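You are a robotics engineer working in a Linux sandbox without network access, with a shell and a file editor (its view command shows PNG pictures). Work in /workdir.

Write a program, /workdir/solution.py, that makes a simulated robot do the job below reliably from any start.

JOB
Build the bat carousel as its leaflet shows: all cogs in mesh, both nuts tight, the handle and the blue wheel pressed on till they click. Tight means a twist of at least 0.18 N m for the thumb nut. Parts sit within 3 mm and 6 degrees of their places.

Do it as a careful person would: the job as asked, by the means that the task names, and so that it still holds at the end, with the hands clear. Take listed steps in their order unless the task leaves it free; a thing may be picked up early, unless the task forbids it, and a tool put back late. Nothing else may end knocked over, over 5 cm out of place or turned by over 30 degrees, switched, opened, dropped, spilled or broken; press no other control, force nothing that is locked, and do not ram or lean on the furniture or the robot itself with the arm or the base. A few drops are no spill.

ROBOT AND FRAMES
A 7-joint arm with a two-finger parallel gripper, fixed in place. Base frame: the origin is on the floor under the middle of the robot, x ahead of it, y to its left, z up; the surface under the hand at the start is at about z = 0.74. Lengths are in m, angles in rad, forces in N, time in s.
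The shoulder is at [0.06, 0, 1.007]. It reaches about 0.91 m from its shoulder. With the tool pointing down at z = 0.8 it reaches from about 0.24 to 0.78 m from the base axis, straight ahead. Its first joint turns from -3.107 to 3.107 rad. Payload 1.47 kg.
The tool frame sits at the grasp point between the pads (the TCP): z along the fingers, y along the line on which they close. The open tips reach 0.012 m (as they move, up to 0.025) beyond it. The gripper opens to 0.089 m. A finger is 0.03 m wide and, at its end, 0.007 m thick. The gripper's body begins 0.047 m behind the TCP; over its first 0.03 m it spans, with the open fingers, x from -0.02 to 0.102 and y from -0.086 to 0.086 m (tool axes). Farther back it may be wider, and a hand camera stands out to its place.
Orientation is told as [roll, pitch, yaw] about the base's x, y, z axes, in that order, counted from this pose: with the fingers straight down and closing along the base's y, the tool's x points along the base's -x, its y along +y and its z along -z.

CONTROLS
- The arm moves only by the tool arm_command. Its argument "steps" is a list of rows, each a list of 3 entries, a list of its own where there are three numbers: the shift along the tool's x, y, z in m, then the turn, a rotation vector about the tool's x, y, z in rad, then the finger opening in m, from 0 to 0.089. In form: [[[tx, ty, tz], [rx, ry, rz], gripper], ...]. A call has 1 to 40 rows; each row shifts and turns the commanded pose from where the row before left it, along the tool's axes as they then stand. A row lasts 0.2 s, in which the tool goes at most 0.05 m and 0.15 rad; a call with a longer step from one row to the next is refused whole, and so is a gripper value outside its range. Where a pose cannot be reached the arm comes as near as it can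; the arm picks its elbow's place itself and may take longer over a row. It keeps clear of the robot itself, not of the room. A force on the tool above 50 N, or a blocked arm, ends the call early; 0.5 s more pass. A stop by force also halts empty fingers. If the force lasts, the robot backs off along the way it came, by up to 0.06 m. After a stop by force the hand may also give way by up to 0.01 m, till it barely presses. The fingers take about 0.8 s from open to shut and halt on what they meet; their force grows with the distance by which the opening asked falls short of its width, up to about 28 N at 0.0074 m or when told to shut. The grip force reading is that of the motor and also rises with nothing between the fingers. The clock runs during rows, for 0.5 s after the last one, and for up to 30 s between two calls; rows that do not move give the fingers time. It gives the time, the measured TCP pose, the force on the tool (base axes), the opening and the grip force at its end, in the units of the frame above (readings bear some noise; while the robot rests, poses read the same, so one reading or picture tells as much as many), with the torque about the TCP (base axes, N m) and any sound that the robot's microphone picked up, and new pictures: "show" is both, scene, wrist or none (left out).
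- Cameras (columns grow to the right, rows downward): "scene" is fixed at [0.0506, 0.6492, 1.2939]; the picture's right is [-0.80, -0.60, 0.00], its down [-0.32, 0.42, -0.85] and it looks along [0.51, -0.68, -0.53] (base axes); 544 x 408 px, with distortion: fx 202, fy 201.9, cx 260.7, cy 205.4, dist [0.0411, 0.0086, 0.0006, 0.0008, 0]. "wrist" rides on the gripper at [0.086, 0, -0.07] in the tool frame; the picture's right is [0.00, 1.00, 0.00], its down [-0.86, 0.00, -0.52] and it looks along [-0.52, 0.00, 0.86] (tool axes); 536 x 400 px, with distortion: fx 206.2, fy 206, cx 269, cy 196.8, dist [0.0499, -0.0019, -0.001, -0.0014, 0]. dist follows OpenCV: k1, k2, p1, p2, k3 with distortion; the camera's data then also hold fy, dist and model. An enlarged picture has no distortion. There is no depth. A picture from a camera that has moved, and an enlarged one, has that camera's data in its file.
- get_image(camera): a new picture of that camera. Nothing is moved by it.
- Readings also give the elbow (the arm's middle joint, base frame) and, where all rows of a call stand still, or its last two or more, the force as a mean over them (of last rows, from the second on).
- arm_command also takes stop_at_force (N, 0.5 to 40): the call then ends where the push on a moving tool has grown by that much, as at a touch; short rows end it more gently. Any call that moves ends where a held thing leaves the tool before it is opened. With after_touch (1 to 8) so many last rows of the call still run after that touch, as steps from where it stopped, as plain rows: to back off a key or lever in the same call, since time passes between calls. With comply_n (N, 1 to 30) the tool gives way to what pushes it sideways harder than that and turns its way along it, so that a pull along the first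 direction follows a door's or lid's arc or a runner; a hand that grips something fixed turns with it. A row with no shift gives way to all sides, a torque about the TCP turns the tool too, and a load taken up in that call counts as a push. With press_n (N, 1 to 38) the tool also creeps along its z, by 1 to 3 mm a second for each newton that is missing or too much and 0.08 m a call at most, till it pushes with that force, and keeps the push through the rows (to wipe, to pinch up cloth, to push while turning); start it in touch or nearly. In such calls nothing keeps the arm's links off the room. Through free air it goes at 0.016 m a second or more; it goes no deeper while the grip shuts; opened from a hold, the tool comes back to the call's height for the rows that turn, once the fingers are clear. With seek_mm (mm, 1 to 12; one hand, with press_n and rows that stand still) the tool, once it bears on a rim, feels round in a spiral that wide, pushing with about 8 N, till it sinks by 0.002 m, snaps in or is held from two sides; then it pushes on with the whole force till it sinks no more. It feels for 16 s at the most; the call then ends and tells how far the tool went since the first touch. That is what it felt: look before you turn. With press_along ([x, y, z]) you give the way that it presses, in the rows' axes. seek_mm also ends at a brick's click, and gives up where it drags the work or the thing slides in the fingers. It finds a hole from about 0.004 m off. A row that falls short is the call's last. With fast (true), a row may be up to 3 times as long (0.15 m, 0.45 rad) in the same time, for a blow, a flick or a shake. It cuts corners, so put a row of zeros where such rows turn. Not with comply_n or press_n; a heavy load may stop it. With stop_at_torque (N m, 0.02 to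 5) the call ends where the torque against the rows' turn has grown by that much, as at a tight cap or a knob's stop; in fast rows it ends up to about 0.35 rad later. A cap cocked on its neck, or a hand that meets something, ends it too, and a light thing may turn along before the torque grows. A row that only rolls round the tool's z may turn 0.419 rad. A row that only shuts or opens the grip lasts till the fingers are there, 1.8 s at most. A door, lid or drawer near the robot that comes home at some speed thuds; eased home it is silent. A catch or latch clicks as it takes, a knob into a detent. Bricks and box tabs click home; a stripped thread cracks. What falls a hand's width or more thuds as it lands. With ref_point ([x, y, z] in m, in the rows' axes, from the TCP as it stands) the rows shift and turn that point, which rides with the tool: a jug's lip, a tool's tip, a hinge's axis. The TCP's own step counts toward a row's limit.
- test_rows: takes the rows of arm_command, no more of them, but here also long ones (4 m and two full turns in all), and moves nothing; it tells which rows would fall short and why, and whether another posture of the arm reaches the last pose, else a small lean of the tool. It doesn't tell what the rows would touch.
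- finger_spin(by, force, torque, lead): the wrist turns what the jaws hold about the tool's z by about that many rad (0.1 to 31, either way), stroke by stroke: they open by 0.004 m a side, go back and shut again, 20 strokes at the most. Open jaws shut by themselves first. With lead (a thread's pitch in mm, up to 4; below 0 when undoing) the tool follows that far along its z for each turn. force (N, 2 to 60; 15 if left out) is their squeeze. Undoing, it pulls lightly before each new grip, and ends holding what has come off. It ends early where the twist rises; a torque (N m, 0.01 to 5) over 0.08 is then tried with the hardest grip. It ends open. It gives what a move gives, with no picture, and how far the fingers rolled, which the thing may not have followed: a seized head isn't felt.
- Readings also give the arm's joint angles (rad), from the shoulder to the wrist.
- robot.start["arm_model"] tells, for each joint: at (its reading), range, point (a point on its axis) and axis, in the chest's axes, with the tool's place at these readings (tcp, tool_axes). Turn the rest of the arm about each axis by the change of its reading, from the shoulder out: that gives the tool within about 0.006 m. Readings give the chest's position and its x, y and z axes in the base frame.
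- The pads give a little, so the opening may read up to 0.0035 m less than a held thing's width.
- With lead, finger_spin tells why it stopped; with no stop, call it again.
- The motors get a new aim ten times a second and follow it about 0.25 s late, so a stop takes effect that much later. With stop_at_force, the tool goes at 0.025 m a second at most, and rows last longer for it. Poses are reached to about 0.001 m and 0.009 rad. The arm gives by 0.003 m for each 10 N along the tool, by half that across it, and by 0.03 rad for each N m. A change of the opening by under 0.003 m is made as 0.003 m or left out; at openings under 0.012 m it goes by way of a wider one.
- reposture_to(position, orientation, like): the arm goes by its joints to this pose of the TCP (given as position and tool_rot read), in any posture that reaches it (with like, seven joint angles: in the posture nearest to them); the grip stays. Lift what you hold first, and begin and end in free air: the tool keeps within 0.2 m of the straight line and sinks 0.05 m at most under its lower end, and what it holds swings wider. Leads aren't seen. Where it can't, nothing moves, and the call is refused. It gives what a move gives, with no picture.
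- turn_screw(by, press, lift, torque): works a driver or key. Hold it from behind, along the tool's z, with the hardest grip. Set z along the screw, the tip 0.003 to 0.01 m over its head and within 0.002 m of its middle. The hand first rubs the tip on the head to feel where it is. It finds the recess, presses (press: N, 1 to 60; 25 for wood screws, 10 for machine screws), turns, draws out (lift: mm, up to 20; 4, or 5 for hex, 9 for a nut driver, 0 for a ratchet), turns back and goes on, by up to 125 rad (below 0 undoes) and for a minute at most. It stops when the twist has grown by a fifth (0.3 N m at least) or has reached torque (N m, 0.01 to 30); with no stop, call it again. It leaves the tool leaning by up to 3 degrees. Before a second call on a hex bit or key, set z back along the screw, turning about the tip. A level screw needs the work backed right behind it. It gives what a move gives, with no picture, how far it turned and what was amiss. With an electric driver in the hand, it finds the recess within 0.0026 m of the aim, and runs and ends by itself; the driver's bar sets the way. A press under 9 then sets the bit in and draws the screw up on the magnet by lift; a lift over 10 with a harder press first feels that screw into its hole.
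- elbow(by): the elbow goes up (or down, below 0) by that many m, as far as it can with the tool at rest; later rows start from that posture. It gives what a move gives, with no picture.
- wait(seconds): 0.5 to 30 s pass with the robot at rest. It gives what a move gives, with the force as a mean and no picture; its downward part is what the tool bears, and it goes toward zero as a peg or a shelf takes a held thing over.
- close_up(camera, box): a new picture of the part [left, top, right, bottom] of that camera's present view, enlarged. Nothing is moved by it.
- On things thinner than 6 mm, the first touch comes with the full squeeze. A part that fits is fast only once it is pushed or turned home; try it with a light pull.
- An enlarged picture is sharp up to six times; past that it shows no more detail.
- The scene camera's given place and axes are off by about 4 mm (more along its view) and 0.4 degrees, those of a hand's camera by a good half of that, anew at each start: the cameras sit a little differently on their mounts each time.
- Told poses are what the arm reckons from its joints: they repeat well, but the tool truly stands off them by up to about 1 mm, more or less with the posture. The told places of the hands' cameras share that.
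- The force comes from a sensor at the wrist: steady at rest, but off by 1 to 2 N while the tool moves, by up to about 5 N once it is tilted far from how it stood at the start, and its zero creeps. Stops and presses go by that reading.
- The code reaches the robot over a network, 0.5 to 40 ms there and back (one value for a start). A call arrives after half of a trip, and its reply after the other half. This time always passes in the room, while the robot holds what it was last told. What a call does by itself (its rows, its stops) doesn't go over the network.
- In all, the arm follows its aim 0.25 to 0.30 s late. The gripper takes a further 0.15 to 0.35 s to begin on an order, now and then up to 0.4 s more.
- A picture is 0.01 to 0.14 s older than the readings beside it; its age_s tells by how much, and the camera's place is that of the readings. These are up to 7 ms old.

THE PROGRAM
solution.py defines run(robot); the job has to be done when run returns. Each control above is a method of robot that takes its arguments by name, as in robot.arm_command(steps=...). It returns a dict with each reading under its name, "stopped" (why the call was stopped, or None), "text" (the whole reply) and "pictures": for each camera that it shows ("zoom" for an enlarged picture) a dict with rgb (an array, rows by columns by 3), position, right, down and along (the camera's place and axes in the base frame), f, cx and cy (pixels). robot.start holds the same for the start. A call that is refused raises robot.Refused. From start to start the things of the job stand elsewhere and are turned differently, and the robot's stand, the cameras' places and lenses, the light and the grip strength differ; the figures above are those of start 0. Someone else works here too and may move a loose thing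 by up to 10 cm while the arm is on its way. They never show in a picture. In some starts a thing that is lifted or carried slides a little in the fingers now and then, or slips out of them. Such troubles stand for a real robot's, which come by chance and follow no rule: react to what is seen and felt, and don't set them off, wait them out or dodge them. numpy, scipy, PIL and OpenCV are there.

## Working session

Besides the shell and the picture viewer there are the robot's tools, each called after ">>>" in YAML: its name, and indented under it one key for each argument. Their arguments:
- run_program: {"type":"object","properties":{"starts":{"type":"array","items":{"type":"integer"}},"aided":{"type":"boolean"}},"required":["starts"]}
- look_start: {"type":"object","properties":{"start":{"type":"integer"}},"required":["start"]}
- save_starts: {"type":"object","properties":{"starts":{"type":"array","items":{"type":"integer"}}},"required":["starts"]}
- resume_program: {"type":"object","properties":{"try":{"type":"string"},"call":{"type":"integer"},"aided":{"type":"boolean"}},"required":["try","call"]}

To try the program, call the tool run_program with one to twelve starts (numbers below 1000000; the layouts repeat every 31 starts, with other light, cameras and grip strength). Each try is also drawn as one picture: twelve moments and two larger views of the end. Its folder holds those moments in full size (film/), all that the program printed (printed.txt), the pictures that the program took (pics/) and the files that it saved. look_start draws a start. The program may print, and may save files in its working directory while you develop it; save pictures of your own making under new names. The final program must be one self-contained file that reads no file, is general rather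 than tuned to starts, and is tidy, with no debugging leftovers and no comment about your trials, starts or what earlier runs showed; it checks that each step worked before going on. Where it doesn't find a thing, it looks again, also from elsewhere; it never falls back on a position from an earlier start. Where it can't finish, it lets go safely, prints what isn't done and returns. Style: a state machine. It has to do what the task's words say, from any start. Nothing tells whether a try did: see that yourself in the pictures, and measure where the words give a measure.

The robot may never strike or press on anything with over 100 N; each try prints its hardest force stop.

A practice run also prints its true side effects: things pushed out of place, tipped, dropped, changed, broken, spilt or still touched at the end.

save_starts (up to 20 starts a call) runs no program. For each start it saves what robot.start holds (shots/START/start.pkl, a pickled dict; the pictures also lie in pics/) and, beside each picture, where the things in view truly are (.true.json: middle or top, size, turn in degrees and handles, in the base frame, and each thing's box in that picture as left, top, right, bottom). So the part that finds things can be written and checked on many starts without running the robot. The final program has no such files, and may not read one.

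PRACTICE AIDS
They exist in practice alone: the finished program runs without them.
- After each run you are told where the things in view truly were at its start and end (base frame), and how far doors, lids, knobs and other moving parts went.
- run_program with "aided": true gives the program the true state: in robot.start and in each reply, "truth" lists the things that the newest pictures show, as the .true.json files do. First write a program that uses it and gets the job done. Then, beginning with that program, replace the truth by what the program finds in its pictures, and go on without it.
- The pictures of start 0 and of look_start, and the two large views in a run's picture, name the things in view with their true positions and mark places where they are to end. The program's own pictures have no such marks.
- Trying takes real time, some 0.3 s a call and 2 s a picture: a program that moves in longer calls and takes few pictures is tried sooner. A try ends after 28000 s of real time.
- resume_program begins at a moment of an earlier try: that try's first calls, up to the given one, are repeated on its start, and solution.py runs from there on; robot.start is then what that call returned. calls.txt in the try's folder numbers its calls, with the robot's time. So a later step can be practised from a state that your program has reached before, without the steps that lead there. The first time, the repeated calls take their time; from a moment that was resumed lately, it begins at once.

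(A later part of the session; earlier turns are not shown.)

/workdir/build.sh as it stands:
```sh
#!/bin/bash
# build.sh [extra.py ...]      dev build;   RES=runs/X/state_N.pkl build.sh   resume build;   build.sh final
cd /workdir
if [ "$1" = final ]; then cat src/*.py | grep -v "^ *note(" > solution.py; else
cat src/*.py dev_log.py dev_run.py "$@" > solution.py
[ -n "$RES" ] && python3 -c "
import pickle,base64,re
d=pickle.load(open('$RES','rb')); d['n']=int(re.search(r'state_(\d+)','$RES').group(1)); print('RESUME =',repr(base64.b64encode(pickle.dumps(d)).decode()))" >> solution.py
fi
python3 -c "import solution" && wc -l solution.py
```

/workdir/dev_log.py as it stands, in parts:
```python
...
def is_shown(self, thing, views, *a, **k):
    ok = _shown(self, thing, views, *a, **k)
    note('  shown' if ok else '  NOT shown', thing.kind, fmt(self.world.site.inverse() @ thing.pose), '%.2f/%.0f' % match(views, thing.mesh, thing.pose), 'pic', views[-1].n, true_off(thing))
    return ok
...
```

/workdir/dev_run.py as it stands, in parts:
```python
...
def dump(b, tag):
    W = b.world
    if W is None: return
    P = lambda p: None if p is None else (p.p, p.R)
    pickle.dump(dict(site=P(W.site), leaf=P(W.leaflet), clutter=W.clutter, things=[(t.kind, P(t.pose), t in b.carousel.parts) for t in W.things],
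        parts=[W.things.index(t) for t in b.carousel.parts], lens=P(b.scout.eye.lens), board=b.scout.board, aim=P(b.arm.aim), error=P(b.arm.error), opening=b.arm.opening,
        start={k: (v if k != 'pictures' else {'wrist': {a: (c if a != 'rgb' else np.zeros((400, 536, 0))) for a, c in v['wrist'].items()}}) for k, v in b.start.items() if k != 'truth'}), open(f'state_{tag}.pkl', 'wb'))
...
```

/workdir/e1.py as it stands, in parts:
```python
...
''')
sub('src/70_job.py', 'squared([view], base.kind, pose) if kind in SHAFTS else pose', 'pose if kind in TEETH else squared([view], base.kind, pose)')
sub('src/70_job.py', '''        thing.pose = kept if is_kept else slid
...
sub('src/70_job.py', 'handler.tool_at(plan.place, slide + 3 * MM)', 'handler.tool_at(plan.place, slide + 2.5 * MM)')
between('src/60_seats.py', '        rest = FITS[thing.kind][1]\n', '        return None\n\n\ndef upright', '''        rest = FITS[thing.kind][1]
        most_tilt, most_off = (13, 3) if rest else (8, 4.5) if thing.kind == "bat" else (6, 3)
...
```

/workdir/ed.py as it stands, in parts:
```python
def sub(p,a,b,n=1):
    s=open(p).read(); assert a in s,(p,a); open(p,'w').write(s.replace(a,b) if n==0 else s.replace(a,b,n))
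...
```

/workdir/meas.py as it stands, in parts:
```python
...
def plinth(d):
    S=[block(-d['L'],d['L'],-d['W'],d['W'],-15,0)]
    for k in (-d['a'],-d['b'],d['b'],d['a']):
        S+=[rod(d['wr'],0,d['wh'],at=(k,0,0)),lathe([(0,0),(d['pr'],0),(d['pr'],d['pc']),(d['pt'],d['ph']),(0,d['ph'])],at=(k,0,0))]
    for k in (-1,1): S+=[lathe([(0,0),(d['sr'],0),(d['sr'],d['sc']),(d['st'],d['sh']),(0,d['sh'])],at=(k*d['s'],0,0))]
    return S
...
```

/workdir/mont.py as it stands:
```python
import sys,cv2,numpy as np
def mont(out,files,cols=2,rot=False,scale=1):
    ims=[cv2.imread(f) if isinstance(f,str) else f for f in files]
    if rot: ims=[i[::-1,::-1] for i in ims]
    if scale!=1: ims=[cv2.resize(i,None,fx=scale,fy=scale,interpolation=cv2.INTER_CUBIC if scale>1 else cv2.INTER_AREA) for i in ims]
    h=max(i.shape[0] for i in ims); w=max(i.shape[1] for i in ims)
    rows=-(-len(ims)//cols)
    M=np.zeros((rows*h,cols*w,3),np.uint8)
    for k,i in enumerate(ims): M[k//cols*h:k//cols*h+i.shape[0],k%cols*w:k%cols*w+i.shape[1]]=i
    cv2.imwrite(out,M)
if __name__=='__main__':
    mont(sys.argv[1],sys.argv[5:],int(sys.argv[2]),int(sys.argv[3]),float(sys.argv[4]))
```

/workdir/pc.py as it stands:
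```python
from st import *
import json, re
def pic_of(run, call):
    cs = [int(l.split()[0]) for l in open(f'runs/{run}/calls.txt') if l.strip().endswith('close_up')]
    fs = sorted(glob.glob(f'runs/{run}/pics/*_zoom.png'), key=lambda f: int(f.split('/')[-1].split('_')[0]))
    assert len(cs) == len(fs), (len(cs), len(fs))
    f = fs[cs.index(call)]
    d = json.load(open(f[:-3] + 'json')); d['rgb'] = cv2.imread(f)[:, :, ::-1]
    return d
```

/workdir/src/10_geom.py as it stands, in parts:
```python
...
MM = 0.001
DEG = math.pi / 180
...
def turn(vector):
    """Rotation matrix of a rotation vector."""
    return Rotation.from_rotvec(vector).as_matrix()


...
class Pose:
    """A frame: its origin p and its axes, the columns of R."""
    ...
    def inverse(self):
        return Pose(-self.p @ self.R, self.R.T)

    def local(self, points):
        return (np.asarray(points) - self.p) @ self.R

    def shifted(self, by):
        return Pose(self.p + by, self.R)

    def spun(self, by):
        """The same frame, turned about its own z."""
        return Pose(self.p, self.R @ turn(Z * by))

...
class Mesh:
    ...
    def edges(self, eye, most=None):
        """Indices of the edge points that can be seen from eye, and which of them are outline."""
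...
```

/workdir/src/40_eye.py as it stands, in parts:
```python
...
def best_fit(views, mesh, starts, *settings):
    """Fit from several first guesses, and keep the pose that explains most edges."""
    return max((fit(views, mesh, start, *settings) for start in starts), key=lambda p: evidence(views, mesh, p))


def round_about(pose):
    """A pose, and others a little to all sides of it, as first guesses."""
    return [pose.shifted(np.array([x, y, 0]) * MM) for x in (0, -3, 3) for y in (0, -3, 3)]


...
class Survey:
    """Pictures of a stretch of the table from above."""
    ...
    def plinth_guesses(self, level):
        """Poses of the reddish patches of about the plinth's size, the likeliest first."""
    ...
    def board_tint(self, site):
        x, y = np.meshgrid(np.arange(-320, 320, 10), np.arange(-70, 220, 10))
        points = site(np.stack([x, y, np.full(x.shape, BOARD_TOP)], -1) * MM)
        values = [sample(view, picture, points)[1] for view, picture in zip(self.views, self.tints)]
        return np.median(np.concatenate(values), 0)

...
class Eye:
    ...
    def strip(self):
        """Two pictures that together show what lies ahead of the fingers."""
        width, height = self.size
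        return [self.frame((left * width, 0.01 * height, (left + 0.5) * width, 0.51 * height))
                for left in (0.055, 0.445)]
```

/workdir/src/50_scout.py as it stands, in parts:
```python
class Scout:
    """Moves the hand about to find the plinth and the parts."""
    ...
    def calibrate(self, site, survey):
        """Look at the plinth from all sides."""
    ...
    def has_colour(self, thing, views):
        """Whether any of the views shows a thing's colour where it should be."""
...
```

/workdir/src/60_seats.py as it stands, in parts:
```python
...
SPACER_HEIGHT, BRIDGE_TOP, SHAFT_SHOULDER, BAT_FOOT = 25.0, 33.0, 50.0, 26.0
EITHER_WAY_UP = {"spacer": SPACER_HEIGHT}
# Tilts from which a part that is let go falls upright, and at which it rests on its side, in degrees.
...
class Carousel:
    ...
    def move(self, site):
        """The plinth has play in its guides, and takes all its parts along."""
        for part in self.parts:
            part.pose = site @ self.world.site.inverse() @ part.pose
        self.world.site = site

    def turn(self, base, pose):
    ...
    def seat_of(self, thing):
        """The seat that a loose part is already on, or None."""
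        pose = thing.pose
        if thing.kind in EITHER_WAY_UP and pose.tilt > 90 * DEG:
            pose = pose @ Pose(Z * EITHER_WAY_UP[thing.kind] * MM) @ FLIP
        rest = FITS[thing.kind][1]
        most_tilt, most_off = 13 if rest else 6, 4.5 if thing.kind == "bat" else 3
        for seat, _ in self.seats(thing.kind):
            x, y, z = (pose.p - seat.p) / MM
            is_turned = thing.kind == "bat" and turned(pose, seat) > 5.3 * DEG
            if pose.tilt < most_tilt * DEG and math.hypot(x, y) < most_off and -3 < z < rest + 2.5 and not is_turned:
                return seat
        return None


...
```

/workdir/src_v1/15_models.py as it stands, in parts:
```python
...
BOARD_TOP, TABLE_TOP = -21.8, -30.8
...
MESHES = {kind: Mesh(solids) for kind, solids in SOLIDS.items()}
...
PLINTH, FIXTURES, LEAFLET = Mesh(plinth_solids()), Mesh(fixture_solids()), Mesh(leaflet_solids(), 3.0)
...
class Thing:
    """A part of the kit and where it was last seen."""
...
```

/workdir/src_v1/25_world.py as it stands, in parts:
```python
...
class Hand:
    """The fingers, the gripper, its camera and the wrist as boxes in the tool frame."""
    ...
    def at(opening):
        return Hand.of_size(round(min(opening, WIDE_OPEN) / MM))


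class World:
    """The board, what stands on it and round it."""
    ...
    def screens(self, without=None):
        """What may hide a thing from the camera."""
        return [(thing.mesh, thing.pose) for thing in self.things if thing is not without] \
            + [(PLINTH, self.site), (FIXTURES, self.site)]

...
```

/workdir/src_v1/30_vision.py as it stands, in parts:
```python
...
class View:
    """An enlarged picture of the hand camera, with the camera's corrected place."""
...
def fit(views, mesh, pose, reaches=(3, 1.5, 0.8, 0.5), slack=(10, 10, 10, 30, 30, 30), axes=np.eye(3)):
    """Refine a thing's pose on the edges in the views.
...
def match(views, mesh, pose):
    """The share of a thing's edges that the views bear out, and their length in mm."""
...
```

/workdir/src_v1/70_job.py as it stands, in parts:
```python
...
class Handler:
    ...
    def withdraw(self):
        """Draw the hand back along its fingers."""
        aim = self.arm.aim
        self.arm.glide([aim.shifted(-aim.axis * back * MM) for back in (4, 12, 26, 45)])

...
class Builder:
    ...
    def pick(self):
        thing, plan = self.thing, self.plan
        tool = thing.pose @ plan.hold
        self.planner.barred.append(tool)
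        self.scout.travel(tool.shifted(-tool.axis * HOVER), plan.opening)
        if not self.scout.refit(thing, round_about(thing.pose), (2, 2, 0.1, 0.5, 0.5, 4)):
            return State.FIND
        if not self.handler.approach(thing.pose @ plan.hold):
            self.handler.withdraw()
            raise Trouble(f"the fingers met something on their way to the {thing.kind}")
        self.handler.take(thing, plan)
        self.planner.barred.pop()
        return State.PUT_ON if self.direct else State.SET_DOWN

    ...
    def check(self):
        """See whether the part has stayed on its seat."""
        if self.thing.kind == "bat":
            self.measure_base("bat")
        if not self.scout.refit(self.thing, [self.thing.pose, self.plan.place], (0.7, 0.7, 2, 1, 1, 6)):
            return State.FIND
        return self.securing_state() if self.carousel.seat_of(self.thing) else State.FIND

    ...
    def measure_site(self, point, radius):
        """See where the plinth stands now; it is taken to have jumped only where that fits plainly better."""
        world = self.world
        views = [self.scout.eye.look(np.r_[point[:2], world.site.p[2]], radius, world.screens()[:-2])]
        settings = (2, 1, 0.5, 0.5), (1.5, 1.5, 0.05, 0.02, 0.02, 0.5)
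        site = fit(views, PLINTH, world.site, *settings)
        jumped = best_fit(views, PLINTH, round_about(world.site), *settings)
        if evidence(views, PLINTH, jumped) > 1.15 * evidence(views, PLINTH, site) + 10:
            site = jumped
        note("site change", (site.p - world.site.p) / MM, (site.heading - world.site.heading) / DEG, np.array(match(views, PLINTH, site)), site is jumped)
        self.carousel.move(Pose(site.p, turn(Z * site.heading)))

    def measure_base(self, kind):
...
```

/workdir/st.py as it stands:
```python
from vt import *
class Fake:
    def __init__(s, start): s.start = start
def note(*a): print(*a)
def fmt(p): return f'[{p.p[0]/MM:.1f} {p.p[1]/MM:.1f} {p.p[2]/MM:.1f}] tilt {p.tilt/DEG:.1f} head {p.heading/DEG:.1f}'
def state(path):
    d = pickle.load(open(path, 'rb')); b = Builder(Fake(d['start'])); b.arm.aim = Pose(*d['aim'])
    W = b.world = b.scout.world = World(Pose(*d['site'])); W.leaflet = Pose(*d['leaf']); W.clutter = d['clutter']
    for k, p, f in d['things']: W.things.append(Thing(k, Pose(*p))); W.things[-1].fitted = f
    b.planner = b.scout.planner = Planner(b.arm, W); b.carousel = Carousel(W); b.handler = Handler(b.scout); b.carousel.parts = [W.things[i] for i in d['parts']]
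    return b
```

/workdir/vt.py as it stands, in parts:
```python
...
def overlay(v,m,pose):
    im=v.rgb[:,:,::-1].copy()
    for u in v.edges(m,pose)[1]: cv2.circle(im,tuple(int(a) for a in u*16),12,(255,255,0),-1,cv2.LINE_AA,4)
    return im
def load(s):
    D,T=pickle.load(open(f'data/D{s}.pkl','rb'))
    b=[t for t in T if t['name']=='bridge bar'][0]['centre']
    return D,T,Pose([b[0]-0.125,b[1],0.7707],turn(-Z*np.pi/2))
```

```bash
cd /workdir && cat src/15_models.py; sed -n 1,60p src/10_geom.py; cat lg.py ed.py
```

```text
# ---------------------------------------------------------------- the kit (sizes in mm)
# The site frame lies in the middle of the plinth's top: x runs along the pins, from the orange
# cog's to the purple cog's, and y runs away from the robot. A part's frame lies in its foot.

PINS = {"orange cog": -57.6, "white cog": -18.2, "green cog": 18.2, "purple cog": 57.6}
TEETH = {"orange cog": 16, "white cog": 10, "green cog": 14, "purple cog": 12}
STUDS = (-105.0, 105.0)
WASHER, PIN_TOP, STUD_TOP = 1.2, 19.2, 45.0
BOARD_TOP, TABLE_TOP = -21.8, -30.8
BAT_HOLDERS = ((160, 150), (226, 150), (292, 150))
WHEEL_HOLES = [90 * DEG, 210 * DEG, 330 * DEG]
WHEEL_HOLE_RADIUS = 21.5
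LEAFLET_LEAN = 61.5 * DEG


def mark(r, z, x=0.0, y=0.0, **shape):
    """A hole's rim or a painted disc on a face."""
    return rod(r, z - 0.03, z + 0.03, at=(x, y, 0), **shape)


def plinth_solids():
    solids = [block(-124.2, 124.2, -49.5, 49.5, -15, 0)]
    for x in PINS.values():
        solids.append(rod(6, 0, WASHER, at=(x, 0, 0)))
        solids.append(lathe([(0, 0), (3, 0), (3, 18), (1.8, PIN_TOP), (0, PIN_TOP)], at=(x, 0, 0)))
    for x in STUDS:
        solids.append(lathe([(0, 0), (4, 0), (4, 43.7), (3, STUD_TOP), (0, STUD_TOP)], at=(x, 0, 0)))
    return solids


def fixture_solids():
    """What is fixed to the board: bat holders, the wheel's holder, the bridge's rests, the plinth's guides."""
    def stand(x, y, half_x, half_y, height):
        return block(x - half_x, x + half_x, y - half_y, y + half_y, BOARD_TOP, BOARD_TOP + height)
    solids = [stand(x, y, 8.5, 8.5, 12) for x, y in BAT_HOLDERS]
    solids += [stand(280 + x, 55 + y, 14.6 - abs(x), 14.6 - abs(y), 12)
               for x, y in ((12.1, 0), (-12.1, 0), (0, 12.1), (0, -12.1))]
    solids += [stand(x, 125, 3, 23, 10) for x in (-70, 70)]
    return solids + [stand(x, y, 15, 15, 9) for x in (-116, 116) for y in (-41, 41)]


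def leaflet_solids():
    return [block(-212, 212, 0, 303, -3, 0), block(-204, 204, 8, 270, -0.03, 0.03)]


def square_solid():
    return lathe([(0, 50), (4.97, 50), (4.97, 58.75), (3.25, 60), (0, 60)], 4, phase=45 * DEG)


def cog_solids(teeth, shaft):
    pitch = 1.5 * teeth
    flank = [(pitch - 3.75, 1.65), (pitch, 1.9), (pitch + 2.6, 0.75)]
    tooth = np.array([(r, -w, 0) for r, w in flank] + [(r, w, 0) for r, w in flank[::-1]])
    outline = np.concatenate([tooth @ turn(Z * k * 2 * math.pi / teeth).T for k in range(teeth)])[:, :2]
    solids = [prism(outline, 0.15, 7.8), mark(3.4, 0.15)]
    if not shaft:
        return solids + [tube(3.4, 7.95, 7.8, 21.85)]
    return solids + [rod(7.95, 7.8, 21.85), rod(4.95, 21.85, 50), square_solid()]


def bat_solids():
    half = [(4.05, 31.6), (7.35, 29.8), (10.1, 34.3), (14.2, 32.15), (16.7, 37.6), (13.55, 43.95), (8.2, 45.45),
            (4.05, 39.55), (2.3, 39.9), (2, 44.7), (0.8, 42)]
    outline = np.array(half + [(-x, z) for x, z in half[::-1]])
    core = np.c_[np.clip(outline[:, 0], -13, 13), np.full(len(outline), 37.3)]
    rings = ((core, 2.35), (outline, 2.35), (outline, -2.35), (core, -2.35))
    wings = np.array([np.c_[ring[:, 0], np.full(len(ring), y), ring[:, 1]] for ring, y in rings])
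    return [wings, rod(2.85, 0.1, 31.6)]


def handle_solids():
    knob = lathe([(0, 5.85), (6.5, 5.85), (6.5, 27.9), (4.4, 29.85), (0, 29.85)], at=(22.9, 0, 0))
    return [rod(8.9, 0, 13.9), block(7.5, 27.5, -5.5, 5.5, 0, 5.85), knob, mark(5.6, 0, sides=4, phase=45 * DEG)]


def wheel_solids():
    holes = [mark(3.5, 37.85, WHEEL_HOLE_RADIUS * math.cos(a), WHEEL_HOLE_RADIUS * math.sin(a)) for a in WHEEL_HOLES]
    return [rod(29, 23.2, 37.85, sides=24), rod(8, 0, 23.2), mark(11, 37.85)] + holes


def bridge_solids():
    holes = [(6, PINS["orange cog"]), (6, PINS["purple cog"])] + [(4.8, x) for x in STUDS]
    return [block(-120, 120, -10.95, 10.95, 0.1, 7.85)] + [mark(r, z, x) for r, x in holes for z in (0.1, 7.85)]


SOLIDS = {
    "orange cog": cog_solids(16, True), "white cog": cog_solids(10, False),
    "green cog": cog_solids(14, False), "purple cog": cog_solids(12, True),
    "spacer": [tube(4.5, 8.95, 0.1, 24.85)], "bridge": bridge_solids(),
    "nut": [tube(4.5, 13.9, 4.8, 13.8, sides=12), tube(4, 8, 0, 4.8)],
    "handle": handle_solids(), "wheel": wheel_solids(), "bat": bat_solids(),
}
MESHES = {kind: Mesh(solids) for kind, solids in SOLIDS.items()}
SKETCHES = {kind: Mesh(solids, 2.0) for kind, solids in SOLIDS.items()}
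CLOUDS = {kind: mesh.surface(3 * MM) for kind, mesh in MESHES.items()}
PLINTH, FIXTURES, LEAFLET = Mesh(plinth_solids()), Mesh(fixture_solids()), Mesh(leaflet_solids(), 3.0)
SQUARE = Mesh([square_solid()], 0.5)
SHAFTS = {"handle": "orange cog", "wheel": "purple cog"}

# The parts in the order of the leaflet's steps.
KIT = ["orange cog", "white cog", "green cog", "purple cog", "spacer", "spacer", "bridge", "nut", "nut",
       "handle", "wheel", "bat", "bat", "bat"]

# The turn about its axis after which a part looks the same.
PERIODS = {**{kind: 360 / teeth for kind, teeth in TEETH.items()},
           "spacer": 15, "bridge": 180, "nut": 30, "handle": 360, "wheel": 120, "bat": 180}


class Thing:
    """A part of the kit and where it was last seen."""

    def __init__(self, kind, pose):
        self.kind, self.pose, self.mesh = kind, pose, MESHES[kind]

    @property
    def middle(self):
        return self.pose(self.mesh.middle)

    @property
    def cloud(self):
        return self.pose(CLOUDS[self.kind])
"""Build the bat carousel as its leaflet shows.

The hand camera surveys the table, and finds the plinth and the parts by fitting their edges in enlarged
pictures. A state machine (Builder) then takes the leaflet's steps in order: it picks a part, sets it upright
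first if need be, puts it on by touch, tightens it or presses it home, and looks whether it sits right.
"""
import collections
import dataclasses
import enum
import functools
import itertools
import math

import cv2
import numpy as np
from scipy.spatial import ConvexHull, cKDTree
from scipy.spatial.transform import Rotation

MM = 0.001
DEG = math.pi / 180
X, Y, Z = np.eye(3)
DOWN = np.diag([-1.0, 1.0, -1.0])       # the tool's axes at roll = pitch = yaw = 0


# ---------------------------------------------------------------- geometry

def unit(v):
    return v / (np.linalg.norm(v, axis=-1, keepdims=True) + 1e-15)


def turn(vector):
    """Rotation matrix of a rotation vector."""
    return Rotation.from_rotvec(vector).as_matrix()


def turn_of(matrix):
    return Rotation.from_matrix(matrix).as_rotvec()


def angle(a, b):
    return math.acos(np.clip(unit(a) @ unit(b), -1, 1))


def swing(a, b):
    """The shortest rotation that takes direction a to direction b."""
    axis = np.cross(a, b)
    if np.linalg.norm(axis) < 1e-9:
        axis = np.cross(a, X if abs(a[0]) < 0.9 else Y)
    return turn(unit(axis) * angle(a, b))


def wrap(value, period=2 * math.pi):
    return (value + period / 2) % period - period / 2


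class Pose:
    """A frame: its origin p and its axes, the columns of R."""

    def __init__(self, p=(0, 0, 0), R=np.eye(3)):
        self.p, self.R = np.array(p, float), np.array(R, float)
import sys,re,glob
import signal; signal.signal(signal.SIGPIPE, signal.SIG_DFL)
# lg.py run [from [to]] [-c]  (-c: no call lines); run = 024_start1 or 023
a=[x for x in sys.argv[1:] if x not in ('-c','-n')]; L=open((glob.glob(f'runs/{a[0]}/log.txt') or glob.glob(f'runs/{a[0]}*/log.txt'))[0]).read().split('\n'); on=len(a)<2
for l in L:
    if not on and re.search(a[1],l): on=True
    elif on and len(a)>2 and re.search(a[2],l): break
    if not on or re.match(r'(position|tool_rot|joint|elbow|chest|time_s|force|mean force|wrist_torque|finger_gap|grip_force)',l): continue
    if '-n' in sys.argv and 'NOT shown' in l: continue
    if '-c' in sys.argv and l.startswith('   #') and not re.search('stopped|heard|reach|REFUS|seek',l): continue
    l=re.sub('the force on the tool changed by.*?asked','FORCE',l); l=re.sub('; the commanded pose now[^|]*','',l); l=re.sub(r'press_along: \[.*?\], ','',l); l=re.sub(r' j \[.*?\]','',l)
    l=l.replace('the tool went since the first touch:','went').replace('stop_at_force','saf').replace('steps: ','n').replace('stopped in row','stop@')
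    l=re.sub(r'\s+',' ',l)
    if '-c' in sys.argv: l=re.sub(r'sum: \[.*?\], ','',l)
    print(l[:240])
def sub(p,a,b,n=1):
    s=open(p).read(); assert a in s,(p,a); open(p,'w').write(s.replace(a,b) if n==0 else s.replace(a,b,n))
def between(p,a,b,new):
    s=open(p).read(); i=s.index(a); j=s.index(b,i) if b else len(s); open(p,'w').write(s[:i]+new+s[j:])
```

```bash
cd /workdir && cat vt.py | head -30; cat > /tmp/r222.py <<'E'
import sys; sys.path.insert(0,'/workdir')
from pc import *
run='037_start222'
cs = [int(l.split()[0]) for l in open(f'runs/{run}/calls.txt') if l.strip().endswith('close_up')]
def V(c,lens,screens=(),gap=0.089):
    v=View(pic_of(run,c),lens,screens); v.screens.append((Hand.at(gap).screen,v.tool)); return v
sv=Survey([V(c,Pose()) for c in cs[:14]])
g=sv.plinth_guesses(0.74-TABLE_TOP*MM)[0]
site=best_fit(sv.views,PLINTH,[g.shifted(np.array([x,y,0])*MM) for x in(-5,5) for y in (-5,5)],(8,5,3,2),(20,20,1,.1,.1,5))
views=[v for v in sv.views if len(v.edges(PLINTH,site)[0])>50]+[V(c,Pose()) for c in cs[14:26]]
site,lens=calibrate(views,PLINTH,site,Pose()); site=Pose(site.p,turn(Z*site.heading))
for v in sv.views: v.camera=v.told@lens
board=sv.board_tint(site)
print(fmt(site),lens.p/MM,board)
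pickle.dump((site.p,site.R,lens.p,lens.R,board),open('/tmp/c222.pkl','wb'))
v=V(244,lens,gap=0.027); site=fit([v],PLINTH,site,(2,1,.5,.5),(1.5,1.5,.05,.02,.02,.5)); print('244',fmt(site))
W=World(site)
class S: pass
sc=S(); sc.board=board
seat=site@Pose((0.105,0,0.033))
for c in (252,260,266,281,395):
    v=V(c,lens,[(PLINTH,site),(FIXTURES,site)],0.036)
    starts=[Pose(seat.p+Z*up*MM).spun(a*DEG) for up in (0,3,6) for a in (0,10,20)]
    for s in starts:
        p=fit([v],MESHES['nut'],s,(2,1,.5),(.5,.5,2,1,1,6))
        print(c,fmt(site.inverse()@p),'%.2f/%.0f'%match([v],MESHES['nut'],p),Scout.has_colour(sc,Thing('nut',p),[v]))
E
python3 /tmp/r222.py
```

```text
import pickle,time,sys
from mont import mont
import glob
for f in sorted(glob.glob('src/*.py')): exec(compile(open(f).read(),f,'exec'))
np.set_printoptions(precision=2,suppress=True,linewidth=160)
STARTS=(0,1,3,4,7,8,11,13,22,24,25,26)
KIND={'spacer pillar':'spacer','bridge bar':'bridge','flying bat':'bat','thumb nut':'nut','winding handle':'handle','bat wheel':'wheel'}
def overlay(v,m,pose):
    im=v.rgb[:,:,::-1].copy()
    for u in v.edges(m,pose)[1]: cv2.circle(im,tuple(int(a) for a in u*16),12,(255,255,0),-1,cv2.LINE_AA,4)
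    return im
def load(s):
    D,T=pickle.load(open(f'data/D{s}.pkl','rb'))
    b=[t for t in T if t['name']=='bridge bar'][0]['centre']
    return D,T,Pose([b[0]-0.125,b[1],0.7707],turn(-Z*np.pi/2))
[543.6 -29.4 770.5] tilt 0.0 head -90.0 [-0.03 -0.52 -1.78] [0.28 0.4  4.64]
244 [545.0 -30.7 770.5] tilt 0.0 head -89.8
252 [105.1 0.0 31.7] tilt 0.3 head 91.0 0.25/127 True
252 [105.1 -0.0 32.1] tilt 0.4 head 102.7 0.30/131 True
252 [105.0 -0.1 32.1] tilt 0.4 head 106.6 0.28/131 True
252 [105.1 -0.2 36.7] tilt 0.1 head 88.5 0.19/127 True
252 [105.3 -0.2 35.8] tilt 0.6 head 103.8 0.23/131 True
252 [105.1 0.1 36.2] tilt 0.1 head 108.8 0.22/131 True
252 [105.4 -0.1 39.6] tilt 0.1 head 92.2 0.20/138 True
252 [105.4 0.1 39.6] tilt 0.2 head 102.7 0.22/141 True
252 [105.4 -0.0 39.2] tilt 0.2 head 105.7 0.22/141 True
260 [105.0 -0.4 31.4] tilt 0.2 head 89.1 0.23/127 True
260 [105.0 -0.2 30.8] tilt 0.1 head 101.2 0.20/131 True
260 [105.1 -0.3 31.0] tilt 0.1 head 108.5 0.19/131 True
260 [105.2 0.1 36.1] tilt 0.2 head 88.1 0.10/127 True
260 [105.4 -0.1 35.1] tilt 0.0 head 102.6 0.12/131 True
260 [105.3 -0.0 34.7] tilt 0.3 head 109.4 0.10/131 True
260 [104.9 -0.0 39.0] tilt 0.1 head 89.7 0.06/136 True
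260 [105.4 0.0 37.9] tilt 0.1 head 99.0 0.07/128 True
260 [104.9 0.0 38.4] tilt 0.1 head 107.3 0.07/137 True
266 [104.6 -0.1 33.4] tilt 0.2 head 91.2 0.22/128 True
266 [104.8 0.3 33.7] tilt 0.4 head 101.4 0.26/131 True
266 [104.8 0.3 33.7] tilt 0.4 head 106.2 0.25/128 True
266 [103.9 -1.3 35.1] tilt 0.9 head 86.3 0.83/129 True
266 [104.2 -0.5 36.5] tilt 0.8 head 97.8 0.63/132 True
266 [103.8 -1.2 35.2] tilt 0.9 head 112.4 0.83/129 True
266 [104.3 -0.7 36.4] tilt 1.0 head 90.6 0.66/130 True
266 [104.3 -0.3 37.1] tilt 0.6 head 98.7 0.57/133 True
266 [104.0 -0.9 35.7] tilt 1.0 head 111.6 0.77/129 True
281 [105.3 -0.1 33.3] tilt 0.4 head 93.1 0.22/127 True
281 [105.3 -0.2 33.2] tilt 0.3 head 95.2 0.25/130 True
281 [105.3 -0.1 33.3] tilt 0.1 head 111.1 0.19/127 True
281 [105.2 0.0 34.2] tilt 0.5 head 90.5 0.22/127 True
281 [105.1 -0.2 35.5] tilt 0.4 head 99.3 0.16/130 True
281 [104.9 -0.2 37.3] tilt 0.3 head 110.3 0.17/127 True
281 [105.3 -1.0 40.6] tilt 0.9 head 94.9 0.82/138 True
281 [105.2 -1.1 40.5] tilt 0.9 head 96.4 0.82/138 True
281 [105.2 -0.5 41.2] tilt 0.7 head 106.0 0.66/137 True
395 [105.6 0.1 31.6] tilt 0.3 head 88.6 0.13/128 True
395 [105.6 -0.1 31.2] tilt 0.4 head 104.0 0.15/131 True
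395 [105.4 -0.3 34.4] tilt 0.3 head 116.0 0.23/127 True
395 [105.3 -0.1 37.5] tilt 0.1 head 87.5 0.19/129 True
395 [105.1 -0.6 37.7] tilt 0.3 head 103.9 0.26/138 True
395 [105.1 -0.5 37.9] tilt 0.2 head 108.6 0.24/136 True
395 [105.2 -1.5 40.7] tilt 1.2 head 89.4 0.82/138 True
395 [105.4 -1.0 41.6] tilt 0.9 head 96.7 0.66/141 True
395 [105.2 -1.2 41.2] tilt 0.9 head 116.8 0.76/139 True
```

```bash
cd /workdir && cat > /tmp/r222b.py <<'E'
import sys; sys.path.insert(0,'/workdir')
from pc import *
run='037_start222'
sp,sR,lp,lR,board=pickle.load(open('/tmp/c222.pkl','rb')); site0=Pose(sp,sR); lens=Pose(lp,lR)
def V(c,screens=(),gap=0.089):
    v=View(pic_of(run,c),lens,screens); v.screens.append((Hand.at(gap).screen,v.tool)); return v
v=V(244,gap=0.027); site=best_fit([v],PLINTH,round_about(site0),(2,1,.5,.5),(1.5,1.5,.05,.02,.02,.5)); print('244',fmt(site),match([v],PLINTH,site))
s2=fit([v],PLINTH,site0,(2,1,.5,.5),(1.5,1.5,.05,.02,.02,.5)); print('244 plain',fmt(s2),match([v],PLINTH,s2))
for c in (219,):
    v=V(c,gap=0.022); s2=best_fit([v],PLINTH,round_about(site0),(2,1,.5,.5),(1.5,1.5,.05,.02,.02,.5)); print(c,fmt(s2),match([v],PLINTH,s2))
vs=[V(262),V(264)]
s2=best_fit(vs,PLINTH,round_about(site),(2,1,.5,.5),(3,3,3,2,2,2)); print('262/264 plinth rel',fmt(site.inverse()@s2),match(vs,PLINTH,s2), 'stud',site.local(s2((.105,0,.033)))/MM)
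seat=site@Pose((0.105,0,0.033))
p=best_fit(vs,MESHES['nut'],[q.spun(a*DEG) for q in round_about(seat) for a in (0,10,20)],(2,1,.5),(3,3,3,3,3,6)); print('nut',fmt(site.inverse()@p),match(vs,MESHES['nut'],p))
for c in (252,260,266):
    v=V(c,[(PLINTH,site),(FIXTURES,site)],0.036)
    p=best_fit([v],MESHES['nut'],[q.spun(a*DEG).shifted(Z*u*MM) for q in round_about(seat) for a in (0,10,20) for u in (0,4,7)],(2,1,.5),(3,3,1,1,1,6)); print(c,'nut',fmt(site.inverse()@p),match([v],MESHES['nut'],p))
E
python3 /tmp/r222b.py
```

```text
244 [545.0 -30.7 770.5] tilt 0.0 head -89.8 (np.float64(0.3703390052206624), np.float64(777.6506534565483))
244 plain [545.0 -30.7 770.5] tilt 0.0 head -89.8 (np.float64(0.3703390052206624), np.float64(777.6506534565483))
219 [544.0 -29.0 770.5] tilt 0.0 head -90.1 (np.float64(0.346893919485523), np.float64(584.5583630622949))
262/264 plinth rel [-2.3 -2.5 0.6] tilt 0.6 head -0.4 (np.float64(0.42234147145029016), np.float64(719.8922378792622)) stud [102.98  -3.35  32.83]
nut [103.1 -3.2 33.5] tilt 1.7 head 24.3 (np.float64(0.6783134861831739), np.float64(300.27324328780037))
252 nut [103.3 -2.4 40.9] tilt 0.4 head 8.6 (np.float64(0.8783151722443552), np.float64(141.2015525225222))
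260 nut [103.3 -3.4 33.4] tilt 0.5 head 23.8 (np.float64(0.8778054405105905), np.float64(134.1471348710773))
266 nut [103.4 -2.3 33.7] tilt 0.2 head 23.9 (np.float64(0.8991481805234561), np.float64(129.66458633964493))
```

```bash
cd /workdir && cat > /tmp/r222c.py <<'E'
import sys; sys.path.insert(0,'/workdir')
from pc import *
run='037_start222'
sp,sR,lp,lR,board=pickle.load(open('/tmp/c222.pkl','rb')); site0=Pose(sp,sR); lens=Pose(lp,lR)
def V(c,screens=(),gap=0.089):
    v=View(pic_of(run,c),lens,screens); v.screens.append((Hand.at(gap).screen,v.tool)); return v
v=V(244,gap=0.027); site=fit([v],PLINTH,site0,(2,1,.5,.5),(1.5,1.5,.05,.02,.02,.5))
alt=site.shifted(np.array([-2.2,1.7,0])*MM)
print(match([v],PLINTH,site),match([v],PLINTH,alt))
mont('/tmp/b222.png',[overlay(v,PLINTH,site),overlay(v,PLINTH,alt)],1,False,1.6)
print(v.size)
E
python3 /tmp/r222c.py
```

```text
(np.float64(0.3703390052206624), np.float64(777.6506534565483)) (np.float64(0.21418272652064665), np.float64(773.4619033602107))
[536 396]
```

View /tmp/b222.png

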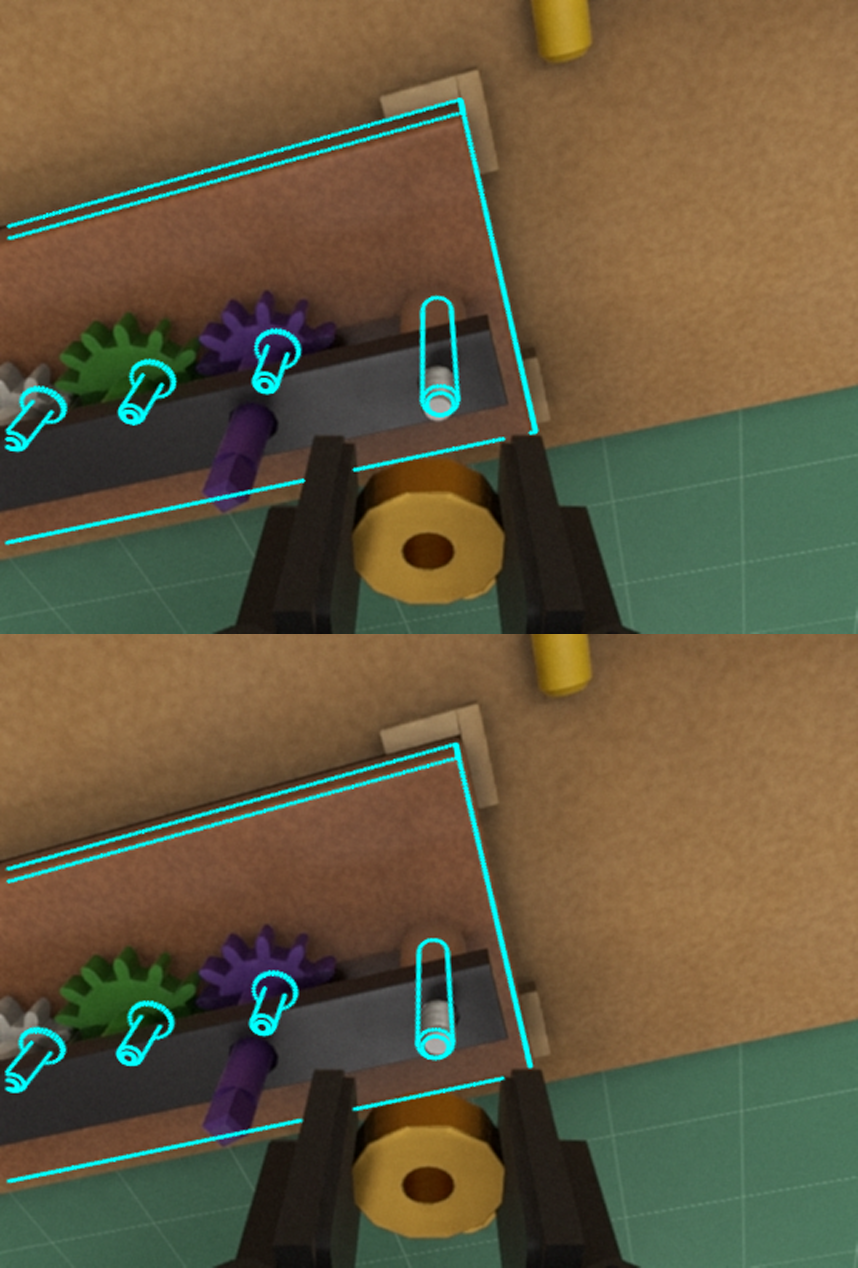

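```bash
cd /workdir && cat > /tmp/e.py <<'E'
import sys; sys.path.insert(0,'/workdir')
from ed import *
J='src/70_job.py'; S='src/60_seats.py'
sub(J,'''        """See whether the part has stayed on its seat."""
''','''        """See whether the part has stayed on its seat; feeling for it may have dragged the plinth."""
        self.measure_site(self.plan.place.p, 0.09)
''')
sub(J,'''        self.handler.withdraw()
        starts = [Pose(seat.p + Z * up''','''        self.handler.withdraw()
        seat = self.measure_site(seat.p, 0.09) @ seat
        starts = [Pose(seat.p + Z * up''')
sub(J,'''        """See where the plinth stands now; it is taken to have jumped only where that fits plainly better."""
''','''        """See where the plinth stands now, and return its move; a jump has to fit plainly better than none."""
''')
sub(J,'''        self.carousel.move(Pose(site.p, turn(Z * site.heading)))
''','''        return self.carousel.move(Pose(site.p, turn(Z * site.heading)))
''')
sub(S,'''        """The plinth has play in its guides, and takes all its parts along."""
        for part in self.parts:
            part.pose = site @ self.world.site.inverse() @ part.pose
        self.world.site = site
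''','''        """The plinth has play in its guides, and takes all its parts along. Returns that move."""
        move, self.world.site = site @ self.world.site.inverse(), site
        for part in self.parts:
            part.pose = move @ part.pose
        return move
''')
sub(S,'''        most_tilt, most_off = 13 if rest else 6, 4.5 if thing.kind == "bat" else 3
''','''        most_tilt = 13 if rest else 6
''')
sub(S,'math.hypot(x, y) < most_off and','math.hypot(x, y) < PLAY and')
sub(S,'''EITHER_WAY_UP = {''','''PLAY = 4.5                              # how far a part may seem off its seat, as the plinth or the wheel shifts
EITHER_WAY_UP = {''')
E
python3 /tmp/e.py && diff -r src_v1 src; ./build.sh
```

```text
diff -r src_v1/60_seats.py src/60_seats.py
12a13
> PLAY = 4.5                              # how far a part may seem off its seat, as the plinth or the wheel shifts
42c43,44
<         """The plinth has play in its guides, and takes all its parts along."""
---
>         """The plinth has play in its guides, and takes all its parts along. Returns that move."""
>         move, self.world.site = site @ self.world.site.inverse(), site
44,45c46,47
<             part.pose = site @ self.world.site.inverse() @ part.pose
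<         self.world.site = site
---
>             part.pose = move @ part.pose
>         return move
88c90
<         most_tilt, most_off = 13 if rest else 6, 4.5 if thing.kind == "bat" else 3
---
>         most_tilt = 13 if rest else 6
92c94
<             if pose.tilt < most_tilt * DEG and math.hypot(x, y) < most_off and -3 < z < rest + 2.5 and not is_turned:
---
>             if pose.tilt < most_tilt * DEG and math.hypot(x, y) < PLAY and -3 < z < rest + 2.5 and not is_turned:
diff -r src_v1/70_job.py src/70_job.py
291c291,292
<         """See whether the part has stayed on its seat."""
---
>         """See whether the part has stayed on its seat; feeling for it may have dragged the plinth."""
>         self.measure_site(self.plan.place.p, 0.09)
315a317
>         seat = self.measure_site(seat.p, 0.09) @ seat
469c471
<         """See where the plinth stands now; it is taken to have jumped only where that fits plainly better."""
---
>         """See where the plinth stands now, and return its move; a jump has to fit plainly better than none."""
478c480
<         self.carousel.move(Pose(site.p, turn(Z * site.heading)))
---
>         return self.carousel.move(Pose(site.p, turn(Z * site.heading)))
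2281 solution.py
```

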